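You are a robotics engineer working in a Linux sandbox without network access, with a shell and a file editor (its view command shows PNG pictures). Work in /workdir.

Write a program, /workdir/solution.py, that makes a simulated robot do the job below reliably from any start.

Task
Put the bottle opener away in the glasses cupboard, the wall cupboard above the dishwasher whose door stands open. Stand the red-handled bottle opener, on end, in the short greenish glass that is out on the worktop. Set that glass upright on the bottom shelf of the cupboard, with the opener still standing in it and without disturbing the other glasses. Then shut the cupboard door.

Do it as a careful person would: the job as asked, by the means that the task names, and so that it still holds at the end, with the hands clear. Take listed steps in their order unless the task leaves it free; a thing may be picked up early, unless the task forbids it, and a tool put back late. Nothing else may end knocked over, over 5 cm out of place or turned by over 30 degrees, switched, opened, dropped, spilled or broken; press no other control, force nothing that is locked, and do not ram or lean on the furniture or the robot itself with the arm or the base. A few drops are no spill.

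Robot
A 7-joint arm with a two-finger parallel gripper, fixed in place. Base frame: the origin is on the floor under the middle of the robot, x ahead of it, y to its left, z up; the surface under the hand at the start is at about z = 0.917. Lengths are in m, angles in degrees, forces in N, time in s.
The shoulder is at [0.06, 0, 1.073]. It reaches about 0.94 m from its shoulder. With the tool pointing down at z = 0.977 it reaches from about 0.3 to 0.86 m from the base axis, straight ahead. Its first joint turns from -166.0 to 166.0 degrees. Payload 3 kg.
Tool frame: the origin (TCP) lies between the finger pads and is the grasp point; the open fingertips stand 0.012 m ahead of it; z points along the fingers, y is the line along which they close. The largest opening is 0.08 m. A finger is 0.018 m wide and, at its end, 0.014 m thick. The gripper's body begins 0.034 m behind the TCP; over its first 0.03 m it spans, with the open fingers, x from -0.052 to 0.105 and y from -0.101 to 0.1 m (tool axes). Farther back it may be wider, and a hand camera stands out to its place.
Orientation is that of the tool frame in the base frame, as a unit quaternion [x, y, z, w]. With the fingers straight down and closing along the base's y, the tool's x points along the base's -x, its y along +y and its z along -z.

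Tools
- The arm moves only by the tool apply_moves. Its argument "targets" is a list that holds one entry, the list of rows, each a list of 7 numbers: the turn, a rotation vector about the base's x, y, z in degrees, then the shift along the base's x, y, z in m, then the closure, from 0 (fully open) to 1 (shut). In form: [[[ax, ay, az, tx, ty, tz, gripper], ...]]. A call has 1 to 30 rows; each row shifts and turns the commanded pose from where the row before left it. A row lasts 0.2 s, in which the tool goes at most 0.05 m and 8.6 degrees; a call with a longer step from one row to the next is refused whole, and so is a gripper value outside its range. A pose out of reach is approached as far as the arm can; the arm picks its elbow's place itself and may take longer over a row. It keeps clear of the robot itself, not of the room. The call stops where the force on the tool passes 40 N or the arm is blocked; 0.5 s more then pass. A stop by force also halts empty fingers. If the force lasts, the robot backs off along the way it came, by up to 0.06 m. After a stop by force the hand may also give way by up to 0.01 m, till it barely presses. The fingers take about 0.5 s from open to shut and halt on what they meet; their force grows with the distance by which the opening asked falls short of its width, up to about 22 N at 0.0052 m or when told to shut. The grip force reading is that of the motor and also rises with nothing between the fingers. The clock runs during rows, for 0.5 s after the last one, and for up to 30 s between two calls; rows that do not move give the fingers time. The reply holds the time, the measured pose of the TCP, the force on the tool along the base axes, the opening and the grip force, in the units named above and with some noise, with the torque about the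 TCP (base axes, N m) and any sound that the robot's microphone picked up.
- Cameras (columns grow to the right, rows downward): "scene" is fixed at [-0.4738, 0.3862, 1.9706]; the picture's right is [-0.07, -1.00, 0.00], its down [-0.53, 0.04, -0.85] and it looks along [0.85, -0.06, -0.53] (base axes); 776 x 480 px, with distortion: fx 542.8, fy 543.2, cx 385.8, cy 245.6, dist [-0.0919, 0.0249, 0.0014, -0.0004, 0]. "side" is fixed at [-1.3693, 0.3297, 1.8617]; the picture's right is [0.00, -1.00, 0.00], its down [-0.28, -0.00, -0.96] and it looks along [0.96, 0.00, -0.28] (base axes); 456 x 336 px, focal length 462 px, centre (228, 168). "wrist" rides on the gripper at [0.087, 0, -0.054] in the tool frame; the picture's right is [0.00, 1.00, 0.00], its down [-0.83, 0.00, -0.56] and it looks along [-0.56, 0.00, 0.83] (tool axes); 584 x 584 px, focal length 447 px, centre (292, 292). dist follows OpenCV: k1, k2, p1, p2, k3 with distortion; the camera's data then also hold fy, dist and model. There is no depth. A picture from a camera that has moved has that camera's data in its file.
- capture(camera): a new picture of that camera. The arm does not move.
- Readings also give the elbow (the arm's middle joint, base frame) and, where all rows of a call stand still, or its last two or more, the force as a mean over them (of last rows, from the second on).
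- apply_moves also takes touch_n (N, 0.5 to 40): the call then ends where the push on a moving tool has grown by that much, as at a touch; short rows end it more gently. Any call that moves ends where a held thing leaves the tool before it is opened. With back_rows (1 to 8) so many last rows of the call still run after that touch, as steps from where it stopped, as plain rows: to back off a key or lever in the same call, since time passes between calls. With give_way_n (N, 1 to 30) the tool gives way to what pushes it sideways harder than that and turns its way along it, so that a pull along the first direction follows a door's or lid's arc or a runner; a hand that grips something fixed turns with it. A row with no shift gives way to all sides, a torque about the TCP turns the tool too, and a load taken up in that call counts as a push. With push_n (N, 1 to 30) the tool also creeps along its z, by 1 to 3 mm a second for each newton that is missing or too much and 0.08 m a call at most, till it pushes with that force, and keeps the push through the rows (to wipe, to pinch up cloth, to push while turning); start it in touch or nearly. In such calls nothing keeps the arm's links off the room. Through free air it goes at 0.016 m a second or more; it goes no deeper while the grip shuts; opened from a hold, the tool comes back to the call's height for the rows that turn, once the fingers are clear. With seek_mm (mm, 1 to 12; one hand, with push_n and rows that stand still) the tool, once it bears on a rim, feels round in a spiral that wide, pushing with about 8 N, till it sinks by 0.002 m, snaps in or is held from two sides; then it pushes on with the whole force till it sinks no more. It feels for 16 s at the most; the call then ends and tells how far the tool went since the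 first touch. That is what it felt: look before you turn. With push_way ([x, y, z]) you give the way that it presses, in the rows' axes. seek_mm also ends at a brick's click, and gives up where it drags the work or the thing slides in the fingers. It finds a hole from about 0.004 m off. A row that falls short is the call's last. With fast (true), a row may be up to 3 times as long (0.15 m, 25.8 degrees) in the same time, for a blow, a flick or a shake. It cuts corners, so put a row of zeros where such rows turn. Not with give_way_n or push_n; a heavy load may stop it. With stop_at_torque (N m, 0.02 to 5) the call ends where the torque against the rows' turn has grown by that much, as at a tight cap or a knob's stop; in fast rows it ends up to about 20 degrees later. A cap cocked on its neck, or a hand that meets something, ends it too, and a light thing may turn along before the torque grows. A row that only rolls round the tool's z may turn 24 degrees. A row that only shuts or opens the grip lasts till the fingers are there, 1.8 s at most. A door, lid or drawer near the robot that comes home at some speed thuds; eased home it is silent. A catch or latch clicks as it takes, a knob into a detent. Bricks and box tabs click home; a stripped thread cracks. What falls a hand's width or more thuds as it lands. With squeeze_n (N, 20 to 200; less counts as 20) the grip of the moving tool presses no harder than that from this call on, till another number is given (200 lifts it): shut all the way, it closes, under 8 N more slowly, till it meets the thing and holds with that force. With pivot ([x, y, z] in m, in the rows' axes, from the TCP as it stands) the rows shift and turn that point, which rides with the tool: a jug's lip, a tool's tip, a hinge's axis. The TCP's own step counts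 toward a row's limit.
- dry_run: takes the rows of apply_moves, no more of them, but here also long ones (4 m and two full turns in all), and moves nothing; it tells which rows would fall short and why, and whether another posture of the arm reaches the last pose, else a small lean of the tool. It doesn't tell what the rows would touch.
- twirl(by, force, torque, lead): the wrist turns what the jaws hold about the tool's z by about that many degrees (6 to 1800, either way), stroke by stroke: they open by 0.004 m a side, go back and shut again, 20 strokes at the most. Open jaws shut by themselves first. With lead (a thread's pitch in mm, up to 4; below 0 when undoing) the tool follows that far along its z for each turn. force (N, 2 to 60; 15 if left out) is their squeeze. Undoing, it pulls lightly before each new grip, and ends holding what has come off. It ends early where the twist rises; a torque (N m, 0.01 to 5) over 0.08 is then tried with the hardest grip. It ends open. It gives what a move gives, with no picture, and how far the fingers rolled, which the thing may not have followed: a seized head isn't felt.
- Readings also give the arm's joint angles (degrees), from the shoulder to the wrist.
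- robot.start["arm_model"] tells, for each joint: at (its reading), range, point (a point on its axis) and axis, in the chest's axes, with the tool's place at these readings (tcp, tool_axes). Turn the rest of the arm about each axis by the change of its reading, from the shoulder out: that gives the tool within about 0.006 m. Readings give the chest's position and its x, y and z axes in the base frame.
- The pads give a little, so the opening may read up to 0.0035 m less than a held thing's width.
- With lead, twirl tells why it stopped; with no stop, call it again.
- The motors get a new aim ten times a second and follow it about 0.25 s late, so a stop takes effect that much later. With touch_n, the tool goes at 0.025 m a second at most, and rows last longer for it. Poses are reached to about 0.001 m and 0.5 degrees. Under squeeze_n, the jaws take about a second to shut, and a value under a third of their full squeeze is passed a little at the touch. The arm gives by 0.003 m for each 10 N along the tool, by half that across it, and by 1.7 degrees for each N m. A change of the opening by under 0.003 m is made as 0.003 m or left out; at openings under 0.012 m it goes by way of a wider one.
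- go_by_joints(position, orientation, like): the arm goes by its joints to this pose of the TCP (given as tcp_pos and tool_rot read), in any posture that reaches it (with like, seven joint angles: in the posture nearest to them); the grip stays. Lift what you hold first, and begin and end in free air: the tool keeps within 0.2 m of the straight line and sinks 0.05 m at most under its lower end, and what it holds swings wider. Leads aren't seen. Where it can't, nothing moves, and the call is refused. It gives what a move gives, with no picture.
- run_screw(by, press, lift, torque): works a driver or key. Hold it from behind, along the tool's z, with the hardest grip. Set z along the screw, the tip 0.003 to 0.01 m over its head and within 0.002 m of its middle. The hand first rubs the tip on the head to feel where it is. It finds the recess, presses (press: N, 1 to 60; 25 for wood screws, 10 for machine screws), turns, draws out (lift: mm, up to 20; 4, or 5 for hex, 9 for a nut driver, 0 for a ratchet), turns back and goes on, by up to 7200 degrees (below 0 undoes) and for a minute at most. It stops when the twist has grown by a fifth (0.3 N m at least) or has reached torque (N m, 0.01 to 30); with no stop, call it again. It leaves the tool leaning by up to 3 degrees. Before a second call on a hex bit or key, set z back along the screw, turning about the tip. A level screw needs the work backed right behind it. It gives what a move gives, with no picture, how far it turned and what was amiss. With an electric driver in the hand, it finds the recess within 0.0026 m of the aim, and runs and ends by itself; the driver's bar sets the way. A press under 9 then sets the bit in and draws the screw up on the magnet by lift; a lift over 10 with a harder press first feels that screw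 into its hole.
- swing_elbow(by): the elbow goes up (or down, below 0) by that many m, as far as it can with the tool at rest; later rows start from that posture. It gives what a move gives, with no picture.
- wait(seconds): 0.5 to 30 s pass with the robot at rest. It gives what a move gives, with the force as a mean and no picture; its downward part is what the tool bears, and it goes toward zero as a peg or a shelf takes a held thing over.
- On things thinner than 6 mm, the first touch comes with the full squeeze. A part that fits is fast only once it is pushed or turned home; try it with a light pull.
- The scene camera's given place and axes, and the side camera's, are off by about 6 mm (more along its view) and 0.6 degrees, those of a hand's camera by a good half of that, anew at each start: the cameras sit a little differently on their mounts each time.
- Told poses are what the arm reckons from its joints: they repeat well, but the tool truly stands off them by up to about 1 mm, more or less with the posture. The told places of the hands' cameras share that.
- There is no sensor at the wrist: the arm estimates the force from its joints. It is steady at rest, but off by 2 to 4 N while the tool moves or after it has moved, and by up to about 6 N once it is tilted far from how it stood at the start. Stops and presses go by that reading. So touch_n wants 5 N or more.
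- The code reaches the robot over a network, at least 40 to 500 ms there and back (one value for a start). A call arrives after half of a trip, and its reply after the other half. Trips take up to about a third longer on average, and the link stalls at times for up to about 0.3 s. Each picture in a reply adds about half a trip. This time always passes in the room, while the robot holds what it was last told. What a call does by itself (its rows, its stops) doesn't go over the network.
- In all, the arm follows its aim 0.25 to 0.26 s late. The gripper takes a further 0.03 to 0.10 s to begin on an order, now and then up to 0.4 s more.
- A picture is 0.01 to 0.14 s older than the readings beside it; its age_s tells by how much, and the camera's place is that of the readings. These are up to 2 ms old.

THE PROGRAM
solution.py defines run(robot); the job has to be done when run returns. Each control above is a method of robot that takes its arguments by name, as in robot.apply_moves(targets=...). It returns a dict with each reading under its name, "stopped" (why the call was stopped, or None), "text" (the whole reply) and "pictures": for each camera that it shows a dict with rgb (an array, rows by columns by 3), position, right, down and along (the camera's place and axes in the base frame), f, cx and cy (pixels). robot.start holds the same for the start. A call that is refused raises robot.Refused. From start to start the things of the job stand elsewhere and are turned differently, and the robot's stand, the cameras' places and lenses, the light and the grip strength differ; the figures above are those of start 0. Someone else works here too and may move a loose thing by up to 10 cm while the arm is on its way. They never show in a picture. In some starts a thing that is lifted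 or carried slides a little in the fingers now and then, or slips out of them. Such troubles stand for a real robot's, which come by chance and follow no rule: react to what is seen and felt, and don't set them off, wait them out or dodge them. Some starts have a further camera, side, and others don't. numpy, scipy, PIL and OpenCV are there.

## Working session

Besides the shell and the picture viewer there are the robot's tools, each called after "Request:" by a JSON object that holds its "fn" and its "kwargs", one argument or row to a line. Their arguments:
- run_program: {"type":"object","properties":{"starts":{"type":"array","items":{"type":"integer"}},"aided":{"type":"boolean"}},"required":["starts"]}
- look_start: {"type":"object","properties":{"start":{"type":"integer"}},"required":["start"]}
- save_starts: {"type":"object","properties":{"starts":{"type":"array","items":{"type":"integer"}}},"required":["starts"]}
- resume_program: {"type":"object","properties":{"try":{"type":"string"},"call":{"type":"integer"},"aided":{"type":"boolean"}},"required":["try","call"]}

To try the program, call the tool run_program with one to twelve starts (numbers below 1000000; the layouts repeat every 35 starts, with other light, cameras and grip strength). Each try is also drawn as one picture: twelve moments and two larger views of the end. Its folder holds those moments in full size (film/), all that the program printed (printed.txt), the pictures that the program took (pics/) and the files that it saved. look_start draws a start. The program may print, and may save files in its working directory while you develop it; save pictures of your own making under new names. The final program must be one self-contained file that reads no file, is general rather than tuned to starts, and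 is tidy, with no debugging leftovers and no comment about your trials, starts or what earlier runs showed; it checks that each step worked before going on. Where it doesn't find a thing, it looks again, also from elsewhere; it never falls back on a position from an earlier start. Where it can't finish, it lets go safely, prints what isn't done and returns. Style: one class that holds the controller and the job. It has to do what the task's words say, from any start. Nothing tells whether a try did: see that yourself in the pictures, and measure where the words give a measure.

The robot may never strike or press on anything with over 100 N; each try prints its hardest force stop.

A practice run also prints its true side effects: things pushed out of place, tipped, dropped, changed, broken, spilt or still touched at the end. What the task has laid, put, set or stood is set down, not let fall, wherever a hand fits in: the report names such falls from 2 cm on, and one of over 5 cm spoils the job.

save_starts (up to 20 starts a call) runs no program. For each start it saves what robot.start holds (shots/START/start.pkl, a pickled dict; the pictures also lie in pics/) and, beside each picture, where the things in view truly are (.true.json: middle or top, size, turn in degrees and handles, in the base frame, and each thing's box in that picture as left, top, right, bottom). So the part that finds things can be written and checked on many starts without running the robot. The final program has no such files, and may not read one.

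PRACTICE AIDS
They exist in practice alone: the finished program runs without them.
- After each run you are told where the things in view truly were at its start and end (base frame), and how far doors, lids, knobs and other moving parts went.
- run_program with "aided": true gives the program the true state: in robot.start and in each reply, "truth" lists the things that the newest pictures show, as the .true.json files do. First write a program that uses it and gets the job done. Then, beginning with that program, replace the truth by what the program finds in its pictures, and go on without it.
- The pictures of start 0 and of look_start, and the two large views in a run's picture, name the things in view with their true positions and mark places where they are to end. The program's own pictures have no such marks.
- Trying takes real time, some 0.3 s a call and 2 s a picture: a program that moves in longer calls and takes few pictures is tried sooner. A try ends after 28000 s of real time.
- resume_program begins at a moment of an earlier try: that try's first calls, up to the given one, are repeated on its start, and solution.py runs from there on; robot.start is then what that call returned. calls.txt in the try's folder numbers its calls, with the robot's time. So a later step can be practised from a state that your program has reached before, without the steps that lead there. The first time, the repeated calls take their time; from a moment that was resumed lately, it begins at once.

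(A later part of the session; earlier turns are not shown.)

View /workdir/sheet026.png

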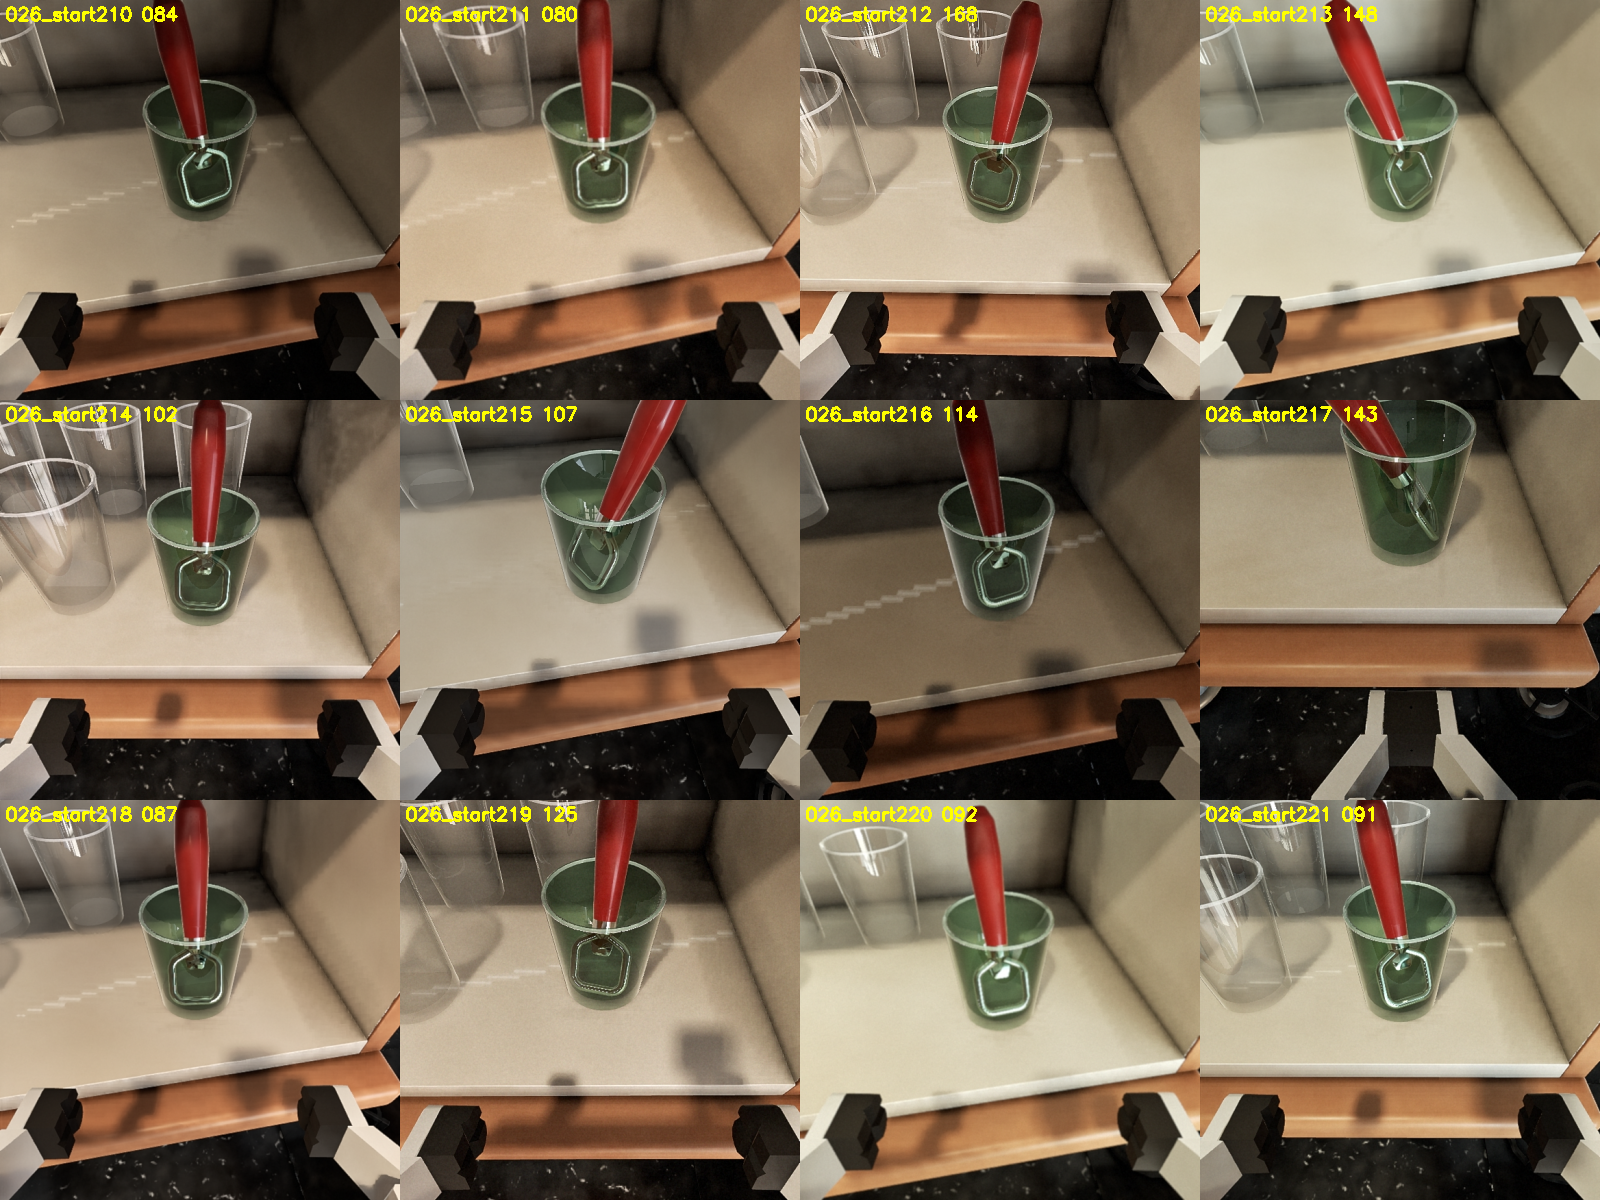

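Request:
{"fn": "run_program", "kwargs": {
  "starts": [222,223,224,225,226,227,228,229,230,231,232,233]
}}

```text
start 222: the program ran to its end; ended at 164 s after 78 calls; force stops 0; side effects: none; picture: runs/027_start222/film.png
truly, at the start (base frame, m): bottle opener middle [0.505, -0.098, 0.922], turned 125.0 degrees; green glass middle [0.566, 0.078, 0.95], turned -60.0 degrees; glasses cupboard bottom shelf top [0.796, 0.162, 1.364], turned -90.0 degrees; glasses cupboard door middle [0.378, 0.311, 1.705], turned to 62.0 degrees (shut 0.0, open 105.0); water glass middle [0.725, 0.171, 1.412], turned -75.0 degrees; water glass middle [0.85, 0.059, 1.412], turned -90.0 degrees; water glass middle [0.85, 0.159, 1.412], turned -90.0 degrees; water glass middle [0.85, 0.259, 1.412], turned -90.0 degrees; tall glass middle [0.72, 0.027, 1.67], turned -88.0 degrees; tall glass middle [0.721, 0.12, 1.67], turned -81.0 degrees; tall glass middle [0.722, -0.058, 1.67], turned -99.0 degrees; tall glass middle [0.722, 0.215, 1.67], turned -89.0 degrees; tall glass middle [0.81, 0.14, 1.67], turned -99.0 degrees
truly, at the end (base frame, m): bottle opener middle [0.737, 0.012, 1.435], turned 179.0 degrees; green glass middle [0.724, 0.012, 1.404], turned -26.0 degrees; glasses cupboard bottom shelf top [0.796, 0.162, 1.364], turned -90.0 degrees; glasses cupboard door middle [0.639, 0.162, 1.705], turned to -0.0 degrees (shut 0.0, open 105.0); tall glass middle [0.721, 0.12, 1.67], turned -81.0 degrees; tall glass middle [0.72, 0.027, 1.67], turned -88.0 degrees; tall glass middle [0.722, 0.215, 1.67], turned -89.0 degrees; water glass middle [0.85, 0.059, 1.412], turned -90.0 degrees; water glass middle [0.85, 0.159, 1.412], turned -90.0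 degrees; tall glass middle [0.722, -0.058, 1.67], turned -99.0 degrees; water glass middle [0.85, 0.259, 1.412], turned -90.0 degrees; tall glass middle [0.722, 0.311, 1.67], turned -90.0 degrees
truly, parts that move: glasses cupboard door turns from 0 (shut) to 105 (open) degrees: 62 at the start, -0 to 62 on the way, -0 at the end; oven function knob turns from 0 (shut) to 180 (open) degrees: 0 at the start, 0 to 0 on the way, 0 at the end
Done: the glass stands in the shut cupboard with the opener in it.

start 223: the program ran to its end; ended at 221 s after 100 calls; force stops 0; side effects: none; picture: runs/027_start223/film.png
truly, at the start (base frame, m): bottle opener middle [0.551, 0.186, 0.922], turned -11.0 degrees; green glass middle [0.624, 0.443, 0.95], turned 154.0 degrees; glasses cupboard door middle [0.378, 0.611, 1.705], turned to 62.0 degrees (shut 0.0, open 105.0); front left burner cap middle [0.515, -0.02, 0.94], turned -90.0 degrees; front left pan support middle [0.515, -0.02, 0.938], turned -90.0 degrees; back left burner cap middle [0.755, 0.005, 0.94], turned -90.0 degrees; back left pan support middle [0.755, 0.005, 0.938], turned -90.0 degrees; tall glass middle [0.722, 0.242, 1.67], turned -99.0 degrees
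truly, at the end (base frame, m): bottle opener middle [0.746, 0.296, 1.433], turned 167.0 degrees; green glass middle [0.73, 0.3, 1.404], turned 167.0 degrees; glasses cupboard door middle [0.639, 0.462, 1.705], turned to -0.0 degrees (shut 0.0, open 105.0); tall glass middle [0.722, 0.242, 1.67], turned -99.0 degrees
truly, parts that move: glasses cupboard door turns from 0 (shut) to 105 (open) degrees: 62 at the start, -0 to 62 on the way, -0 at the end; left grease filter turns from 0 (shut) to 70 (open) degrees: 0.2 at the start, 0.2 to 0.2 on the way, 0.2 at the end; oven function knob turns from 0 (shut) to 180 (open) degrees: 0 at the start, 0 to 0 on the way, 0 at the end; gas hob front left knob turns from 0 (shut) to 160 (open) degrees: 0 at the start, 0 to 0 on the way, 0 at the end; oven temperature knob turns from 0 (shut) to 260 (open) degrees: 0 at the start, 0 to 0 on the way, 0 at the end
Setback: what was held has slipped out.
Done: the glass stands in the shut cupboard with the opener in it.

start 224: the program ran to its end; ended at 80 s after 40 calls; force stops 0; side effects: none; picture: runs/027_start224/film.png
truly, at the start (base frame, m): bottle opener middle [0.66, -0.324, 0.922], turned 147.0 degrees; green glass middle [0.783, -0.124, 0.95], turned -97.0 degrees; glasses cupboard door middle [0.629, 0.164, 1.705], turned to 62.0 degrees (shut 0.0, open 105.0); water glass middle [0.835, -0.12, 1.412], turned -120.0 degrees; water glass middle [0.9, -0.047, 1.412], turned -127.0 degrees; tall glass middle [0.736, -0.212, 1.67], turned -126.0 degrees; tall glass middle [0.67, -0.277, 1.67], turned -133.0 degrees; tall glass middle [0.804, -0.146, 1.67], turned -134.0 degrees
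truly, at the end (base frame, m): bottle opener middle [0.66, -0.323, 0.922], turned 148.0 degrees; green glass middle [0.783, -0.124, 0.95], turned -97.0 degrees; glasses cupboard door middle [0.629, 0.164, 1.705], turned to 62.0 degrees (shut 0.0, open 105.0); back left burner cap middle [0.467, -0.53, 0.94], turned -135.0 degrees; back left pan support middle [0.467, -0.53, 0.938], turned -135.0 degrees; front left burner cap middle [0.279, -0.378, 0.94], turned -135.0 degrees; front left pan support middle [0.279, -0.378, 0.938], turned -135.0 degrees; kitchen roll middle [0.987, -0.017, 1.043], turned -135.0 degrees; kitchen roll holder middle [0.99, -0.035, 1.084], turned -135.0 degrees
truly, parts that move: glasses cupboard door turns from 0 (shut) to 105 (open) degrees: 62 at the start, 62 to 62 on the way, 62 at the end
Setback: what was held has slipped out.
Setback: the green glass is not to be seen standing on the worktop.
Setback: the green glass is not to be seen standing on the worktop.
Setback: the green glass is not to be seen standing on the worktop.
Setback: the green glass is not to be seen standing on the worktop.
Setback: the green glass is not to be seen standing on the worktop.
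Setback: the green glass is not to be seen standing on the worktop.
Setback: the green glass is not to be seen standing on the worktop.
Setback: the green glass is not to be seen standing on the worktop.
Setback: the green glass is not to be seen standing on the worktop.
Setback: the green glass is not to be seen standing on the worktop.
Setback: the green glass is not to be seen standing on the worktop.
Not done: stand the bottle opener in the green glass; set that glass on the bottom shelf; shut the cupboard door.

start 225: the program ran to its end; ended at 159 s after 79 calls; force stops 0; side effects: none; picture: runs/027_start225/film.png
truly, at the start (base frame, m): bottle opener middle [0.502, -0.205, 0.922], turned 84.0 degrees; green glass middle [0.653, 0.001, 0.95], turned 32.0 degrees; glasses cupboard door middle [0.629, 0.164, 1.705], turned to 62.0 degrees (shut 0.0, open 105.0); water glass middle [0.848, -0.067, 1.412], turned -120.0 degrees; water glass middle [0.913, 0.005, 1.412], turned -127.0 degrees; water glass middle [0.928, -0.164, 1.412], turned -135.0 degrees; tall glass middle [0.736, -0.212, 1.67], turned -126.0 degrees; tall glass middle [0.67, -0.277, 1.67], turned -133.0 degrees; tall glass middle [0.804, -0.146, 1.67], turned -134.0 degrees; water glass middle [0.998, -0.093, 1.412], turned -135.0 degrees
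truly, at the end (base frame, m): bottle opener middle [0.663, -0.309, 1.435], turned 132.0 degrees; green glass middle [0.654, -0.3, 1.404], turned 30.0 degrees; glasses cupboard door middle [0.707, -0.125, 1.705], turned to 0.0 degrees (shut 0.0, open 105.0); tall glass middle [0.67, -0.277, 1.67], turned -133.0 degrees; tall glass middle [0.611, -0.339, 1.67], turned -144.0 degrees; tall glass middle [0.736, -0.212, 1.67], turned -126.0 degrees
truly, parts that move: glasses cupboard door turns from 0 (shut) to 105 (open) degrees: 62 at the start, 0 to 62 on the way, 0 at the end; left grease filter turns from 0 (shut) to 70 (open) degrees: 0.2 at the start, 0.2 to 0.2 on the way, 0.2 at the end; gas hob front left knob turns from 0 (shut) to 160 (open) degrees: 0 at the start, 0 to 0 on the way, 0 at the end
Done: the glass stands in the shut cupboard with the opener in it.

start 226: the program ran to its end; ended at 195 s after 89 calls; force stops 0; side effects: none; picture: runs/027_start226/film.png
truly, at the start (base frame, m): bottle opener middle [0.4, -0.096, 0.922], turned -178.0 degrees; green glass middle [0.694, 0.054, 0.95], turned -146.0 degrees; glasses cupboard door middle [0.558, 0.164, 1.705], turned to 62.0 degrees (shut 0.0, open 105.0); tall glass middle [0.665, -0.212, 1.67], turned -126.0 degrees; kitchen roll middle [0.916, -0.017, 1.043], turned -135.0 degrees; tall glass middle [0.599, -0.277, 1.67], turned -133.0 degrees
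truly, at the end (base frame, m): bottle opener middle [0.597, -0.311, 1.435], turned 141.0 degrees; green glass middle [0.587, -0.304, 1.404], turned -167.0 degrees; glasses cupboard door middle [0.637, -0.125, 1.705], turned to -0.0 degrees (shut 0.0, open 105.0); tall glass middle [0.599, -0.277, 1.67], turned -133.0 degrees; tall glass middle [0.54, -0.339, 1.67], turned -144.0 degrees
truly, parts that move: glasses cupboard door turns from 0 (shut) to 105 (open) degrees: 62 at the start, -0 to 62 on the way, -0 at the end; left grease filter turns from 0 (shut) to 70 (open) degrees: 0.2 at the start, 0.2 to 0.2 on the way, 0.2 at the end; dishwasher start button slides from 0 (shut) to 3 (open) mm: -0 at the start, -0 to -0 on the way, -0 at the end; dishwasher programme button slides from 0 (shut) to 3 (open) mm: -0 at the start, -0 to -0 on the way, -0 at the end; dishwasher power button slides from 0 (shut) to 3 (open) mm: -0 at the start, -0 to -0 on the way, -0 at the end
Done: the glass stands in the shut cupboard with the opener in it.

start 227: the program ran to its end; ended at 161 s after 77 calls; force stops 0; side effects: none; picture: runs/027_start227/film.png
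truly, at the start (base frame, m): bottle opener middle [0.494, -0.273, 0.922], turned -123.0 degrees; green glass middle [0.708, -0.289, 0.95], turned -149.0 degrees; glasses cupboard door middle [0.558, 0.094, 1.705], turned to 62.0 degrees (shut 0.0, open 105.0)
truly, at the end (base frame, m): glasses cupboard door middle [0.637, -0.196, 1.705], turned to -0.0 degrees (shut 0.0, open 105.0)
truly, parts that move: glasses cupboard door turns from 0 (shut) to 105 (open) degrees: 62 at the start, -0 to 62 on the way, -0 at the end
Done: the glass stands in the shut cupboard with the opener in it.

start 228: the program ran to its end; ended at 164 s after 84 calls; force stops 0; side effects: none; picture: runs/027_start228/film.png
truly, at the start (base frame, m): bottle opener middle [0.675, -0.256, 0.922], turned -28.0 degrees; green glass middle [0.457, -0.025, 0.95], turned -19.0 degrees; glasses cupboard door middle [0.629, 0.164, 1.705], turned to 62.0 degrees (shut 0.0, open 105.0); tall glass middle [0.67, -0.277, 1.67], turned -133.0 degrees; tall glass middle [0.611, -0.339, 1.67], turned -144.0 degrees
truly, at the end (base frame, m): bottle opener middle [0.669, -0.31, 1.435], turned 145.0 degrees; green glass middle [0.658, -0.304, 1.404], turned 0.0 degrees; glasses cupboard door middle [0.707, -0.125, 1.705], turned to -0.0 degrees (shut 0.0, open 105.0); tall glass middle [0.67, -0.277, 1.67], turned -133.0 degrees; tall glass middle [0.611, -0.339, 1.67], turned -144.0 degrees
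truly, parts that move: glasses cupboard door turns from 0 (shut) to 105 (open) degrees: 62 at the start, -0 to 62 on the way, -0 at the end; dishwasher power button slides from 0 (shut) to 3 (open) mm: -0 at the start, -0 to -0 on the way, -0 at the end; oven function knob turns from 0 (shut) to 180 (open) degrees: 0 at the start, 0 to 0 on the way, 0 at the end
Done: the glass stands in the shut cupboard with the opener in it.

start 229: the program ran to its end; ended at 176 s after 82 calls; force stops 0; side effects: none; picture: runs/027_start229/film.png
truly, at the start (base frame, m): bottle opener middle [0.492, 0.327, 0.922], turned -151.0 degrees; green glass middle [0.338, 0.499, 0.95], turned 81.0 degrees; glasses cupboard door middle [0.278, 0.611, 1.705], turned to 62.0 degrees (shut 0.0, open 105.0); back left burner cap middle [0.655, 0.005, 0.94], turned -90.0 degrees; back left pan support middle [0.655, 0.005, 0.938], turned -90.0 degrees; front left burner cap middle [0.415, -0.02, 0.94], turned -90.0 degrees; front left pan support middle [0.415, -0.02, 0.938], turned -90.0 degrees; back right burner cap middle [0.665, -0.3, 0.94], turned -90.0 degrees; water glass middle [0.75, 0.308, 1.412], turned -90.0 degrees; front right burner cap middle [0.47, -0.31, 0.94], turned -90.0 degrees; back right pan support middle [0.665, -0.3, 0.938], turned -90.0 degrees; front right pan support middle [0.47, -0.31, 0.938], turned -90.0 degrees
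truly, at the end (base frame, m): bottle opener middle [0.626, 0.309, 1.435], turned -148.0 degrees; green glass middle [0.615, 0.302, 1.404], turned 78.0 degrees; glasses cupboard door middle [0.539, 0.462, 1.705], turned to -0.0 degrees (shut 0.0, open 105.0); water glass middle [0.625, 0.42, 1.412], turned -75.0 degrees; tall glass middle [0.62, 0.327, 1.67], turned -88.0 degrees; tall glass middle [0.622, 0.242, 1.67], turned -99.0 degrees; tall glass middle [0.621, 0.42, 1.67], turned -81.0 degrees; water glass middle [0.75, 0.308, 1.412], turned -90.0 degrees
truly, parts that move: glasses cupboard door turns from 0 (shut) to 105 (open) degrees: 62 at the start, -0 to 62 on the way, -0 at the end; left grease filter turns from 0 (shut) to 70 (open) degrees: 0.2 at the start, 0.2 to 0.2 on the way, 0.2 at the end; dishwasher programme button slides from 0 (shut) to 3 (open) mm: -0 at the start, -0 to -0 on the way, -0 at the end; dishwasher power button slides from 0 (shut) to 3 (open) mm: -0 at the start, -0 to -0 on the way, -0 at the end; oven function knob turns from 0 (shut) to 180 (open) degrees: 0 at the start, 0 to 0 on the way, 0 at the end
Done: the glass stands in the shut cupboard with the opener in it.

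start 230: the program ran to its end; ended at 206 s after 91 calls; force stops 0; side effects: none; picture: runs/027_start230/film.png
truly, at the start (base frame, m): bottle opener middle [0.467, -0.241, 0.922], turned 15.0 degrees; green glass middle [0.651, -0.272, 0.95], turned 97.0 degrees; glasses cupboard bottom shelf top [0.818, -0.236, 1.364], turned -135.0 degrees; glasses cupboard door middle [0.629, 0.164, 1.705], turned to 62.0 degrees (shut 0.0, open 105.0)
truly, at the end (base frame, m): bottle opener middle [0.661, -0.308, 1.435], turned 112.0 degrees; green glass middle [0.655, -0.297, 1.404], turned 120.0 degrees; glasses cupboard door middle [0.707, -0.125, 1.705], turned to 0.0 degrees (shut 0.0, open 105.0); water glass middle [0.844, -0.111, 1.412], turned -120.0 degrees; tall glass middle [0.736, -0.212, 1.67], turned -126.0 degrees; tall glass middle [0.804, -0.146, 1.67], turned -134.0 degrees
truly, parts that move: glasses cupboard door turns from 0 (shut) to 105 (open) degrees: 62 at the start, 0 to 62 on the way, 0 at the end; left grease filter turns from 0 (shut) to 70 (open) degrees: 0.2 at the start, 0.2 to 0.2 on the way, 0.2 at the end; oven function knob turns from 0 (shut) to 180 (open) degrees: 0 at the start, 0 to 0 on the way, 0 at the end
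Setback: the fingers missed the opener.
Done: the glass stands in the shut cupboard with the opener in it.

start 231: the program ran to its end; ended at 226 s after 112 calls; force stops 0; side effects: none; picture: runs/027_start231/film.png
truly, at the start (base frame, m): bottle opener middle [0.684, -0.383, 0.922], turned 99.0 degrees; green glass middle [0.879, -0.036, 0.95], turned 139.0 degrees; glasses cupboard door middle [0.7, 0.164, 1.705], turned to 62.0 degrees (shut 0.0, open 105.0); water glass middle [0.832, -0.193, 1.412], turned -120.0 degrees; water glass middle [0.897, -0.122, 1.412], turned -127.0 degrees; tall glass middle [0.74, -0.277, 1.67], turned -133.0 degrees; tall glass middle [0.807, -0.212, 1.67], turned -126.0 degrees
truly, at the end (base frame, m): bottle opener middle [0.737, -0.313, 1.435], turned 127.0 degrees; green glass middle [0.729, -0.303, 1.404], turned 127.0 degrees; glasses cupboard door middle [0.778, -0.125, 1.705], turned to -0.0 degrees (shut 0.0, open 105.0); water glass middle [0.832, -0.193, 1.412], turned -120.0 degrees; water glass middle [0.897, -0.122, 1.412], turned -127.0 degrees; tall glass middle [0.807, -0.212, 1.67], turned -126.0 degrees; tall glass middle [0.875, -0.146, 1.67], turned -134.0 degrees
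truly, parts that move: glasses cupboard door turns from 0 (shut) to 105 (open) degrees: 62 at the start, -0 to 62 on the way, -0 at the end; left grease filter turns from 0 (shut) to 70 (open) degrees: 0.2 at the start, 0.2 to 0.2 on the way, 0.2 at the end
Setback: what was held has slipped out.
Done: the glass stands in the shut cupboard with the opener in it.

start 232: the program ran to its end; ended at 239 s after 121 calls; force stops 0; side effects: none; picture: runs/027_start232/film.png
truly, at the start (base frame, m): bottle opener middle [0.578, -0.272, 0.922], turned 79.0 degrees; green glass middle [0.581, 0.081, 0.95], turned -89.0 degrees; glasses cupboard door middle [0.629, 0.164, 1.705], turned to 62.0 degrees (shut 0.0, open 105.0); water glass middle [0.8, -0.155, 1.412], turned -120.0 degrees; water glass middle [0.865, -0.083, 1.412], turned -127.0 degrees; tall glass middle [0.736, -0.212, 1.67], turned -126.0 degrees; tall glass middle [0.804, -0.146, 1.67], turned -134.0 degrees; tall glass middle [0.67, -0.277, 1.67], turned -133.0 degrees
truly, at the end (base frame, m): bottle opener middle [0.66, -0.309, 1.435], turned 125.0 degrees; green glass middle [0.652, -0.299, 1.404], turned -106.0 degrees; glasses cupboard door middle [0.707, -0.125, 1.705], turned to -0.0 degrees (shut 0.0, open 105.0); water glass middle [0.8, -0.155, 1.412], turned -120.0 degrees; water glass middle [0.865, -0.083, 1.412], turned -127.0 degrees; tall glass middle [0.736, -0.212, 1.67], turned -126.0 degrees; tall glass middle [0.804, -0.146, 1.67], turned -134.0 degrees
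truly, parts that move: glasses cupboard door turns from 0 (shut) to 105 (open) degrees: 62 at the start, -0 to 62 on the way, -0 at the end; dishwasher start button slides from 0 (shut) to 3 (open) mm: -0 at the start, -0 to -0 on the way, -0 at the end; dishwasher programme button slides from 0 (shut) to 3 (open) mm: -0 at the start, -0 to -0 on the way, -0 at the end; dishwasher power button slides from 0 (shut) to 3 (open) mm: -0 at the start, -0 to -0 on the way, -0 at the end; oven function knob turns from 0 (shut) to 180 (open) degrees: 0 at the start, 0 to 0 on the way, 0 at the end
Setback: what was held has slipped out.
Setback: what was held has slipped out.
Done: the glass stands in the shut cupboard with the opener in it.

start 233: the program ran to its end; ended at 191 s after 89 calls; force stops 0; side effects: none; picture: runs/027_start233/film.png
truly, at the start (base frame, m): bottle opener middle [0.39, -0.135, 0.922], turned -67.0 degrees; green glass middle [0.796, -0.1, 0.95], turned 96.0 degrees; glasses cupboard door middle [0.629, 0.164, 1.705], turned to 62.0 degrees (shut 0.0, open 105.0); water glass middle [0.745, -0.209, 1.412], turned -120.0 degrees; water glass middle [0.81, -0.137, 1.412], turned -127.0 degrees; tall glass middle [0.736, -0.212, 1.67], turned -126.0 degrees; tall glass middle [0.67, -0.277, 1.67], turned -133.0 degrees; tall glass middle [0.804, -0.146, 1.67], turned -134.0 degrees
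truly, at the end (base frame, m): bottle opener middle [0.668, -0.303, 1.435], turned 159.0 degrees; green glass middle [0.656, -0.299, 1.404], turned 110.0 degrees; glasses cupboard door middle [0.707, -0.125, 1.705], turned to -0.0 degrees (shut 0.0, open 105.0); water glass middle [0.81, -0.137, 1.412], turned -127.0 degrees; tall glass middle [0.804, -0.146, 1.67], turned -134.0 degrees
truly, parts that move: glasses cupboard door turns from 0 (shut) to 105 (open) degrees: 62 at the start, -0 to 62 on the way, -0 at the end; left grease filter turns from 0 (shut) to 70 (open) degrees: 0.2 at the start, 0.2 to 0.2 on the way, 0.2 at the end; gas hob front left knob turns from 0 (shut) to 160 (open) degrees: 0 at the start, 0 to 0 on the way, 0 at the end; dishwasher start button slides from 0 (shut) to 3 (open) mm: -0 at the start, -0 to -0 on the way, -0 at the end; dishwasher programme button slides from 0 (shut) to 3 (open) mm: -0 at the start, -0 to -0 on the way, -0 at the end
Done: the glass stands in the shut cupboard with the opener in it.
```

```bash
cd /workdir && cut -c1-170 runs/026_start217/calls.txt | sed -n 1,130p
```

```text
1 1.2 s apply_moves
2 1.5 s capture
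3 2.9 s apply_moves
4 3.2 s capture
5 5.4 s apply_moves
6 13.9 s apply_moves
7 15.4 s go_by_joints
8 15.7 s capture
9 20.2 s apply_moves
10 20.4 s capture
11 24.0 s go_by_joints
12 25.8 s go_by_joints
13 26.1 s capture
14 28.6 s go_by_joints
15 30.5 s go_by_joints
16 30.8 s capture
17 33.9 s go_by_joints
18 35.4 s go_by_joints
19 37.7 s apply_moves
20 40.8 s apply_moves
21 41.1 s capture
22 44.4 s go_by_joints
23 44.6 s capture
24 45.2 s capture
25 47.4 s apply_moves
26 49.3 s go_by_joints
27 49.6 s capture
28 51.7 s go_by_joints
29 52.1 s capture
30 58.2 s go_by_joints
31 58.5 s capture
32 60.7 s apply_moves
33 61.0 s capture
34 63.7 s apply_moves
35 63.9 s capture
36 66.4 s apply_moves
37 68.4 s apply_moves
38 70.5 s apply_moves
39 74.2 s apply_moves
40 76.5 s apply_moves
41 78.2 s apply_moves
42 80.4 s apply_moves
43 81.2 s capture
44 81.7 s capture
45 84.8 s apply_moves
46 87.9 s apply_moves
47 88.2 s capture
48 94.2 s go_by_joints
49 94.4 s capture
50 96.6 s apply_moves
51 96.9 s capture
52 99.4 s apply_moves
53 99.6 s capture
54 102.4 s apply_moves
55 104.1 s apply_moves
56 105.1 s apply_moves
57 108.7 s apply_moves
58 111.7 s apply_moves
59 113.4 s apply_moves
60 116.3 s apply_moves
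61 122.3 s apply_moves
62 124.0 s go_by_joints
63 125.9 s go_by_joints
64 126.1 s capture
65 127.5 s apply_moves
66 128.8 s apply_moves
67 131.8 s apply_moves
68 133.5 s apply_moves
69 135.9 s apply_moves
70 138.8 s apply_moves
71 143.9 s apply_moves
72 146.3 s go_by_joints
73 146.6 s capture
74 147.2 s capture
75 149.8 s apply_moves
76 150.9 s apply_moves
77 157.1 s apply_moves
78 160.1 s apply_moves
79 162.6 s apply_moves
80 162.9 s capture
81 163.9 s capture
82 171.2 s apply_moves
83 175.2 s apply_moves
84 179.2 s apply_moves
85 183.2 s apply_moves
86 185.0 s go_by_joints
87 186.8 s go_by_joints
88 187.1 s capture
89 189.8 s capture
90 193.6 s go_by_joints
91 193.9 s capture
92 196.0 s apply_moves
93 196.2 s capture
94 198.8 s apply_moves
95 199.0 s capture
96 201.8 s apply_moves
97 203.8 s apply_moves
98 204.0 s capture
99 207.6 s apply_moves
100 207.9 s capture
101 214.0 s apply_moves
102 214.2 s capture
103 218.8 s apply_moves
104 221.2 s apply_moves
105 224.2 s apply_moves
106 226.1 s apply_moves
107 228.7 s apply_moves
108 228.9 s capture
109 230.5 s apply_moves
110 234.0 s apply_moves
111 235.7 s apply_moves
112 240.4 s apply_moves
113 243.6 s apply_moves
114 243.8 s capture
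115 244.9 s apply_moves
116 251.5 s go_by_joints
117 253.5 s go_by_joints
118 255.4 s go_by_joints
119 257.2 s go_by_joints
120 258.9 s go_by_joints
121 260.0 s go_by_joints
122 266.4 s apply_moves
123 272.6 s apply_moves
124 279.4 s apply_moves
125 281.1 s apply_moves
126 283.7 s go_by_joints
127 284.0 s capture
```

```bash
cd /workdir && cat src/40_motion.py
```

```text
STAND = "stand the bottle opener in the green glass"
SHELVE = "set that glass on the bottom shelf"
SHUT = "shut the cupboard door"

Setback = RuntimeError  # a step did not go as planned


class Job:
    """The controller and the job."""

    def __init__(self, robot):
        self.robot = robot
        self.state = robot.start
        self.rng = np.random.default_rng(1)
        self.limits = np.array(robot.start["arm_model"]["range"]) + (5, -5)
        self.limits[3, 0] = 36  # the elbow is straight a little beyond this
        self.closure = 0.0
        self.margin = 0.07  # kept from everything on free moves
        self.base = np.eye(4)
        self.camera = np.linalg.inv(self.tool) @ camera_pose(robot.start["pictures"]["wrist"])
        self.shots = []  # the pictures that the kitchen is roughly fitted to
        self.door = None  # its angle, once the kitchen has been found
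        self.doubt = np.inf  # how far off that may be
        self.fan = []  # the door as solids, at the angles that it may have
        self.clicked = False  # whether the door's catch has been heard
        self.tumblers = None
        self.glass = None  # the middle of its foot
        self.lean = None  # the azimuth to which the opener leans in the glass
        self.opener = None  # its middle and the way to its head, as it lies
        self.grip = None  # the same in the tool frame, while it is held
        self.carry = None  # the tool's poses from the worktop to the shelf, while the glass is held
        self.retreat = None  # the posture to go back to, once the arm has met something
        self.undone = [STAND, SHELVE, SHUT]

    # ---- What the arm is like and what is in its way

    @property
    def posture(self):
        return np.array(self.state["joint angles"], float)

    @property
    def tool(self):
        pose = shifted(np.eye(4), self.state["tcp_pos"])
        pose[:3, :3] = Rotation.from_quat(self.state["tool_rot"]).as_matrix()
        return self.base @ pose

    @property
    def hand(self):
        """Balls round the fingers and the opener in them."""
        balls = finger_balls(self.state["width"])
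        if self.grip:
            balls += [(*(self.grip[0] + along * self.grip[1]), r) for along, r in OPENER_BALLS]
        return balls

    def room(self, *left_out):
        """All solids but the named ones; "inside" is the space in the cupboard."""
        parts = {"door": self.fan,
                 "inside": boxes([((SHELF_FRONT, 0.3, SHELF_RIGHT, 0, SHELF, 2.0), MIXED)]),
                 "tumblers": [cylinder(foot, TUMBLER_RADIUS, SHELF, SHELF + TUMBLER_HEIGHT)
                              for foot in self.tumblers or []]}
        if self.glass is None:
            parts["glass"] = boxes([((-0.3, 0.3, -0.65, 0.0, WORKTOP, 1.06), MIXED)])
        else:
            level = self.glass[2]
            parts["glass"] = [cylinder(self.glass, GLASS_RADIUS, level, level + GLASS_HEIGHT)]
            if self.lean is not None:
                butt = self.glass + 0.038 * heading(self.lean)
                parts["glass"].append(cylinder(butt, 0.028, level + GLASS_HEIGHT, level + 0.15))
        if self.opener:
            pose = flat_pose(*self.opener[0][:2], azimuth_of(self.opener[1]))
            parts["opener"] = boxes([((-0.022, OPENER_TIP, -0.02, 0.02, WORKTOP, 0.933), MIXED)], pose)
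        solids = FURNITURE_SOLIDS + boxes(ROBOT_STAND, self.base)
        return solids + [row for name in parts if name not in left_out for row in parts[name]]

    def note_door(self, angle, doubt):
        """Note that the door stands within a doubt of an angle, though not where the arm is."""
        self.door, self.doubt = angle, doubt
        leaves = [boxes(DOOR_PARTS, door_pose(a)) for a in angle + doubt * np.linspace(-1, 1, 5)]
        self.fan = [row for leaf in leaves if self.clearance(self.posture, leaf, [])[0] > 0 for row in leaf]

    def gaps(self, postures, solids, extra):
        """The gaps of the arm, with extra balls on the tool, to each of the solids and to itself."""
        balls = LINK_BALLS[:-1] + (LINK_BALLS[-1] + extra,)
        link = np.repeat(np.arange(len(balls)), [len(group) for group in balls])
        middles, radii = place_balls(link_frames(self.base, postures), balls)
        gaps = [(distances(middles[:, link > 0], solids) - radii[link > 0, None]).min(1)]
        for far, near in ((link == 6, link < 4), ((link == 4) | (link == 5), link == 0)):
            apart = np.linalg.norm(middles[:, far, None] - middles[:, None, near], axis=-1)
            gaps.append((apart - radii[far, None] - radii[near]).min((1, 2)) - 0.01)
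        return np.column_stack(gaps)

    def clearance(self, postures, solids, extra):
        return self.gaps(postures, solids, extra).min(1)

    def guard(self, ends, solids, extra, margin, slope=0.0):
        """A test of which postures keep a margin to each solid and to singularities.

        Where one of the end postures has less, that will do too, plus a slope per degree from it.
        """
        def spare(postures):
            return np.c_[self.gaps(postures, solids, extra),
                         2 * agility(link_frames(self.base, postures)) - 0.024]

        def safe(postures):
            need = at_ends + slope * self.travel(postures[:, None], ends)[..., None]
            return (spare(postures) > np.minimum(need.min(1), margin)).all(1)

        at_ends = spare(ends) - 0.004
        return safe

    def strain(self, postures, gap):
        """A cost for being near things, the joints' ends or a singularity, and for a low elbow."""
        frames = link_frames(self.base, postures)
        spare = np.minimum(postures - self.limits[:, 0], self.limits[:, 1] - postures)
        return (np.where(gap > 0.004, (0.025 / np.maximum(gap, 0.004)) ** 2, np.inf)
                + ((np.maximum(18 - spare, 0) / 10) ** 2).sum(1)
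                + (0.025 / agility(frames)) ** 2 + 0.6 * frames[:, 3, 2, 2] ** 2)

    def crowding(self, x, y, *left_out):
        """A cost for putting something down at places near other things."""
        solids = self.room(*left_out)[len(FURNITURE):]
        return 100 * np.maximum(0.2 - distances(place(x, y, WORKTOP + 0.05), solids).min(1), 0)

    def solve(self, postures, goals, hold="pose", rounds=8):
        """Postures near the given ones that reach the goals, and which of them do.

        What is held to is the whole "pose", the place and the "tilt", or the "place" alone.
        """
        held = np.arange(6) < {"pose": 6, "tilt": 5, "place": 3}[hold]
        for done in range(rounds + 1):
            frames = link_frames(self.base, postures)
            tool = frames[:, -1]
            if hold == "pose":
                turn = turn_between(tool, goals)
            else:
                turn = np.cross((tool[:, :3, :3] @ goals[..., 2, :3, None])[..., 0], UP)
            error = np.c_[goals[..., :3, 3] - tool[:, :3, 3], turn * LEVER] * held
            if done == rounds:
                return postures, np.linalg.norm(error, axis=1) < 0.001
            rates = jacobian(frames) * held
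            normal = np.swapaxes(rates, 1, 2) @ rates + 1e-4 * np.eye(6)
            step = np.degrees(rates @ np.linalg.solve(normal, error[..., None]))[..., 0]
            step /= np.maximum(np.abs(step).max(1, keepdims=True) / 35, 1)
            postures = np.clip(postures + step, *self.limits.T)

    def carry_on(self, postures, goals):
        """The same as solve, by the straight way that the tool takes under apply_moves."""
        starts = link_frames(self.base, postures)[:, -1]
        for share in (0.25, 0.5, 0.75):
            postures = self.solve(postures, between(starts, goals, share), rounds=1)[0]
        return self.solve(postures, goals, rounds=4)

    def track(self, poses):
        """The postures in which the arm would now follow its tool through closely set poses."""
        postures = [self.posture]
        for pose in poses:
            postures.append(self.solve(postures[-1][None], pose, rounds=3)[0][0])
        return np.array(postures)

    def postures_for(self, goals, hold="pose", count=6000):
        """Many postures for the goals, each with the number of its goal."""
        which = np.arange(count) % len(goals)
        seeds = self.rng.uniform(*self.limits.T, (count, 7))
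        near = self.rng.random(count) < 0.5
        seeds[near, :4] = self.posture[:4] + self.rng.normal(0, 20, (near.sum(), 4))
        postures, reached = self.solve(seeds, goals[which], hold, 25)
        return postures[reached], which[reached]

    def travel(self, a, b):
        return np.linalg.norm((a - b) * JOINT_WEIGHT, axis=-1)

    def choose(self, legs, costs, what):
        """The best postures from which to run through the legs, and the goal of each.

        A leg is (poses, solids, extra balls), with one pose for each of the costs.
        """
        first, which = self.postures_for(legs[0][0])
        postures, cost = first, costs[which] + self.travel(first, self.posture) / 40 + 20 * ~plain(first)
        for poses, solids, extra in legs:
            before = postures
            if len(before):
                postures, reached = self.carry_on(before, poses[which])
                cost = cost + self.strain(postures, self.clearance(postures, solids, extra))
                cost += (self.travel(before, postures) / 30) ** 2
                keep = reached & np.isfinite(cost)
                first, postures, which, cost = first[keep], postures[keep], which[keep], cost[keep]
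        if not len(first):
            raise Setback(f"the arm cannot reach {what}")
        best = np.argsort(cost)[:8]
        best = best[cost[best] < cost[best[0]] + 3]
        return first[best], which[best]

    def trace(self, postures, which, cost, stations, hold, stride):
        """Smooth paths of postures through the stations, with the goal and the cost of each.

        A station is (poses, gap): one pose for each goal, and a function that gives the
        clearance of postures there. The turns that are left free are searched by random drift,
        with about a stride of joint travel at most from one station to the next.
        """
        count = 1200
        paths, drift = postures[:, None], np.zeros_like(postures)
        for poses, gap in stations:  # a run without drift tells which beginnings may end well
            postures = self.solve(postures, poses[which], hold, 3)[0]
        cost = cost + np.minimum(self.strain(postures, gap(postures)), 15) / 2
        for poses, gap in stations:
            alive = np.argsort(cost)[:np.isfinite(cost).sum()]
            if not len(alive):
                break
            pick = alive[(self.rng.random(count) ** 2 * len(alive)).astype(int)]
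            paths, which, cost = paths[pick], which[pick], cost[pick]
            drift = 0.7 * drift[pick] + self.rng.normal(0, stride / 9, (count, 7)) / JOINT_WEIGHT
            drifted, found = self.solve(paths[:, -1] + drift, poses[which], hold)
            postures, reached = self.carry_on(paths[:, -1], link_frames(self.base, drifted)[:, -1])
            step = self.travel(postures, paths[:, -1])
            cost = cost + self.strain(postures, gap(postures)) / 2 + (1.6 * step / stride) ** 2
            cost[~found | ~reached | (step > stride)] = np.inf
            paths = np.concatenate([paths, postures[:, None]], 1)
        alive = np.isfinite(cost)
        if not alive.any():
            raise Setback("the arm finds no way through")
        return paths[alive], which[alive], cost[alive]

    def route(self, goals):
        """A clear way by straight joint moves to one of the postures, and which one that is.

        Where it can, it keeps to plain postures but for a leeway round its ends.
        """
        ends = np.vstack([self.posture, goals])
        safe = self.guard(ends, self.room(), self.hand, self.margin, 0.0005)

        def clear(a, b):
            line = np.linspace(a, b, int(self.travel(a, b) / 2.5) + 2)
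            near = self.travel(line[:, None], ends).min(1) < leeway
            return (near | plain(line)).all() and safe(line).all()

        for leeway in (25, np.inf):
            for number, goal in enumerate(goals):
                if clear(ends[0], goal):
                    return [goal], number
            ways = [self.grow_trees(ends, clear) for _ in range(3)]
            ways = [self.shorten(way, clear) for way in ways if way]
            if ways:
                way = min(ways, key=lambda w: self.travel(np.array(w[1:]), np.array(w[:-1])).sum())
                return way[1:], int(self.travel(goals, way[-1]).argmin())
        raise Setback("the arm finds no clear way")

    def grow_trees(self, ends, clear):
        """RRT-Connect from the first of the ends to any of the others."""
        trees = [[[ends[0]]], [[goal] for goal in ends[1:]]]  # a node is its way from the root

        def extend(tree, target):
            way = tree[self.travel(np.array([w[-1] for w in tree]), target).argmin()]
            share = min(1, 30 / (self.travel(way[-1], target) + 1e-9))
            step = way[-1] + (target - way[-1]) * share
            if not clear(way[-1], step):
                return None, False
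            tree.append(way + [step])
            return tree[-1], share == 1

        for turn in range(1500):
            centre = ends[0] + (ends[1] - ends[0]) * self.rng.random()
            target = np.clip(self.rng.normal(centre, 30 + turn / 10), *self.limits.T)
            way, other, joined = extend(trees[turn % 2], target)[0], True, False
            while way and other and not joined:
                other, joined = extend(trees[1 - turn % 2], way[-1])
            if joined:
                return (way + other[-2::-1])[::-1 if turn % 2 else 1]
        return None

    def shorten(self, way, clear):
        for _ in range(40):
            if len(way) < 3:
                break
            i, j = sorted(self.rng.choice(len(way) - 1, 2, replace=False))
            a, b = (way[k] + (way[k + 1] - way[k]) * self.rng.random() for k in (i, j))
            if clear(a, b):
                way = way[:i + 1] + [a, b] + way[j + 1:]
        kept, i = way[:1], 0
        while i < len(way) - 1:
            i = next(j for j in range(len(way) - 1, i, -1) if j == i + 1 or clear(way[i], way[j]))
            kept.append(way[i])
        return kept

    # ---- Moving

    def command(self, name, **arguments):
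        """Give an order; returns why it was stopped, or the robot's refusal."""
        before = self.posture
        try:
            self.state = getattr(self.robot, name)(**arguments)
        except self.robot.Refused as refusal:
            return refusal
        self.clicked |= "click" in str(self.state.get("heard"))
        if re.search("leant on|was blocked|passed its limit", self.state["text"]):
            self.retreat = before if self.retreat is None else self.retreat
            raise Setback("the arm has met something")
        if "left the tool" in self.state["text"]:
            raise Setback("what was held has slipped out")
        return self.state["stopped"]

    def steps_through(self, poses, pace):
        """The tool's pose before and after each row that takes it through the poses."""
        steps = [self.tool]
        for pose in poses:
            shift = np.linalg.norm(pose[:3, 3] - steps[-1][:3, 3])
            turn = np.degrees(np.linalg.norm(turn_between(steps[-1], pose)))
            count = int(max(shift / pace, turn / min(pace * 400, 6))) + 1
            steps.extend(between(steps[-1], pose, np.arange(1, count + 1) / count))
        return np.array(steps)

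    def has_room(self, steps, gap=0.0):
        """Up to which of the steps the arm keeps a gap to the room, or the one that it has now."""
        safe = self.guard(self.posture[None], self.room("inside", "glass", "opener"), [], gap)
        return np.cumprod(safe(self.track(steps[1:]))) > 0

    def sweep(self, poses, pace, touch=None):
        """Take the tool through the poses; with touch, tells whether it met something."""
        steps = self.steps_through(poses, pace)
        if not self.has_room(steps, -0.02 if touch else 0.0).all():
            raise Setback("there is no room for the arm")
        steps = np.linalg.inv(self.base) @ steps
        rows = np.c_[np.degrees(turn_between(steps[:-1], steps[1:])), np.diff(steps[:, :3, 3], axis=0),
                     np.full(len(steps) - 1, self.closure)]
        options = {"touch_n": touch} if touch else {}
        for part in np.array_split(rows, (len(rows) + 29) // 30):
            stopped = self.command("apply_moves", targets=[part.tolist()], **options)
            if stopped and (not touch or isinstance(stopped, self.robot.Refused)):
                raise Setback(f"the move was stopped: {stopped}")
            if stopped:
                return True
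        return False

    def glide(self, goal, pace=0.015, touch=None):
        return self.sweep([goal], pace, touch)

    def jump(self, posture):
        """Go to a posture by the joints; tells whether the robot has done so."""
        pose = link_frames(np.eye(4), posture)[0, -1]
        return not self.command("go_by_joints", position=pose[:3, 3].tolist(), like=posture.tolist(),
                                orientation=Rotation.from_matrix(pose[:3, :3]).as_quat().tolist())

    def follow(self, way):
        """Go through the postures in short moves: by rows, or by the joints where rows stray.

        It ends early where neither is safe, or where the arm has come far off the way.
        """
        for goal in way:
            start = self.posture
            pieces = int(np.abs((goal - start) * JOINT_WEIGHT).max() / 30) + 1
            for posture in np.linspace(start, goal, pieces + 1)[1:]:
                line = np.linspace(self.posture, posture, 9)
                poses = link_frames(self.base, line[1:])[:, -1]
                by_rows, safe = self.track(poses), self.guard(line[::8], self.room(), self.hand, 0.012)
                rows_do = safe(by_rows).all()
                by_joints = not rows_do or self.travel(by_rows[-1], posture) > 3
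                if not (by_joints and plain(posture)[0] and safe(line).all() and self.jump(posture)):
                    if not rows_do:
                        return
                    self.sweep(poses, 0.04)
                if self.travel(self.posture, posture) > 25:
                    return

    def reach(self, postures):
        """Go by a clear way to one of the postures, or as near as the arm will; returns its number."""
        for _ in range(4):
            way, number = self.route(postures)
            self.follow(way)
            if alike(self.tool, link_frames(self.base, postures[number])[0, -1], 0.015, 4):
                return number
        raise Setback("the arm does not get to where it should")

    def go(self, legs, costs, what):
        """Go to the beginning of the best set of legs; returns its number."""
        postures, which = self.choose(legs, costs, what)
        return which[self.reach(postures)]

    def creep(self, goal):
        """Glide slowly to a pose, where nothing should be in the way."""
        for _ in range(3):
            if not self.glide(goal, 0.004, touch=7):
                return
        raise Setback("something is in the hand's way")

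    def set_fingers(self, *closures):
        """Take the fingers through the closures, a row for each; returns their opening."""
        self.closure = closures[-1]
        self.command("apply_moves", targets=[[[0] * 6 + [float(c)] for c in closures]])
        return self.state["width"]

    def set_down(self, pose, beyond):
        """Lower what is held till it rests; tells whether it does so at about that pose."""
        height = np.inf
        while self.glide(shifted(pose, -beyond * UP), 0.003, touch=6):
            before, height = height, self.tool[2, 3] - pose[2, 3]
            if height < 0.004 or before - height < 0.003:
                return height < 0.018
        return False

    def release(self):
        """Open the fingers, slowly at first."""
        held = 1 - self.state["width"] / 0.08
        if self.set_fingers(*np.maximum(held - np.array([0, 0.05, 0.1, 0.2, 0.4, 1, 1]), 0)) < 0.075:
            raise Setback("the fingers do not open")
        self.grip = self.carry = None

    def draw_back(self, distance, rise):
        """Take the hand back from where its fingers point, and up, as far as there is room."""
        goal = shifted(self.tool, rise * UP - distance * self.tool[:3, 2] * (1, 1, 0))
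        steps = self.steps_through([goal], 0.01)
        self.glide(steps[self.has_room(steps, 0.012)][-1], 0.01)

    # ---- Looking

    def shot(self, picture):
        """A picture with the balls of the arm as it stands, in the base frame."""
        frames = link_frames(np.eye(4), self.posture)
        middles, radii = place_balls(frames, LINK_BALLS[:-1] + (LINK_BALLS[-1] + self.hand,))
        return picture, (middles[0], radii + 0.005)

    def picture(self):
        """A picture of the hand camera, with the camera's place in the kitchen."""
        picture = self.robot.capture(camera="wrist")["pictures"]["wrist"]
        return seen_from(self.tool @ self.camera, picture)

    def look_at(self, point, distance, dips, azimuths=range(0, 360, 15)):
        """A picture of a point from about that far, looking down by one of the dips."""
        azimuth, dip, roll, scale = grid(azimuths, dips, range(0, 360, 30), (1, 0.85, 1.2))
        views = aim(point, azimuth, dip) @ flat_pose(0, 0, roll)
        views = shifted(views, -views[:, :3, 2] * (distance * scale)[:, None])
        self.go([(views @ np.linalg.inv(self.camera), self.room(), self.hand)],
                np.abs(dip - dips[0]) / 10 + (scale != 1), "a place to look from")
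        return self.picture()

    def look_round(self, near):
        """Pictures of the worktop with the spot that each shows, first where a thing last was."""
        spots = [place(x, y, WORKTOP) for x, y in LOOKOUTS]
        if near is not None:
            yield self.picture(), near
            self.draw_back(0.04, np.clip(1.1 - self.tool[2, 3], 0, 0.12))
            spots.insert(0, near)
        for dips, spot in product(((75, 60), (50, 40)), spots):
            try:
                picture = self.look_at(spot, 0.36, dips)
            except Setback:
                if self.retreat is not None or self.state["stopped"]:
                    raise
            else:
                yield picture, spot
```

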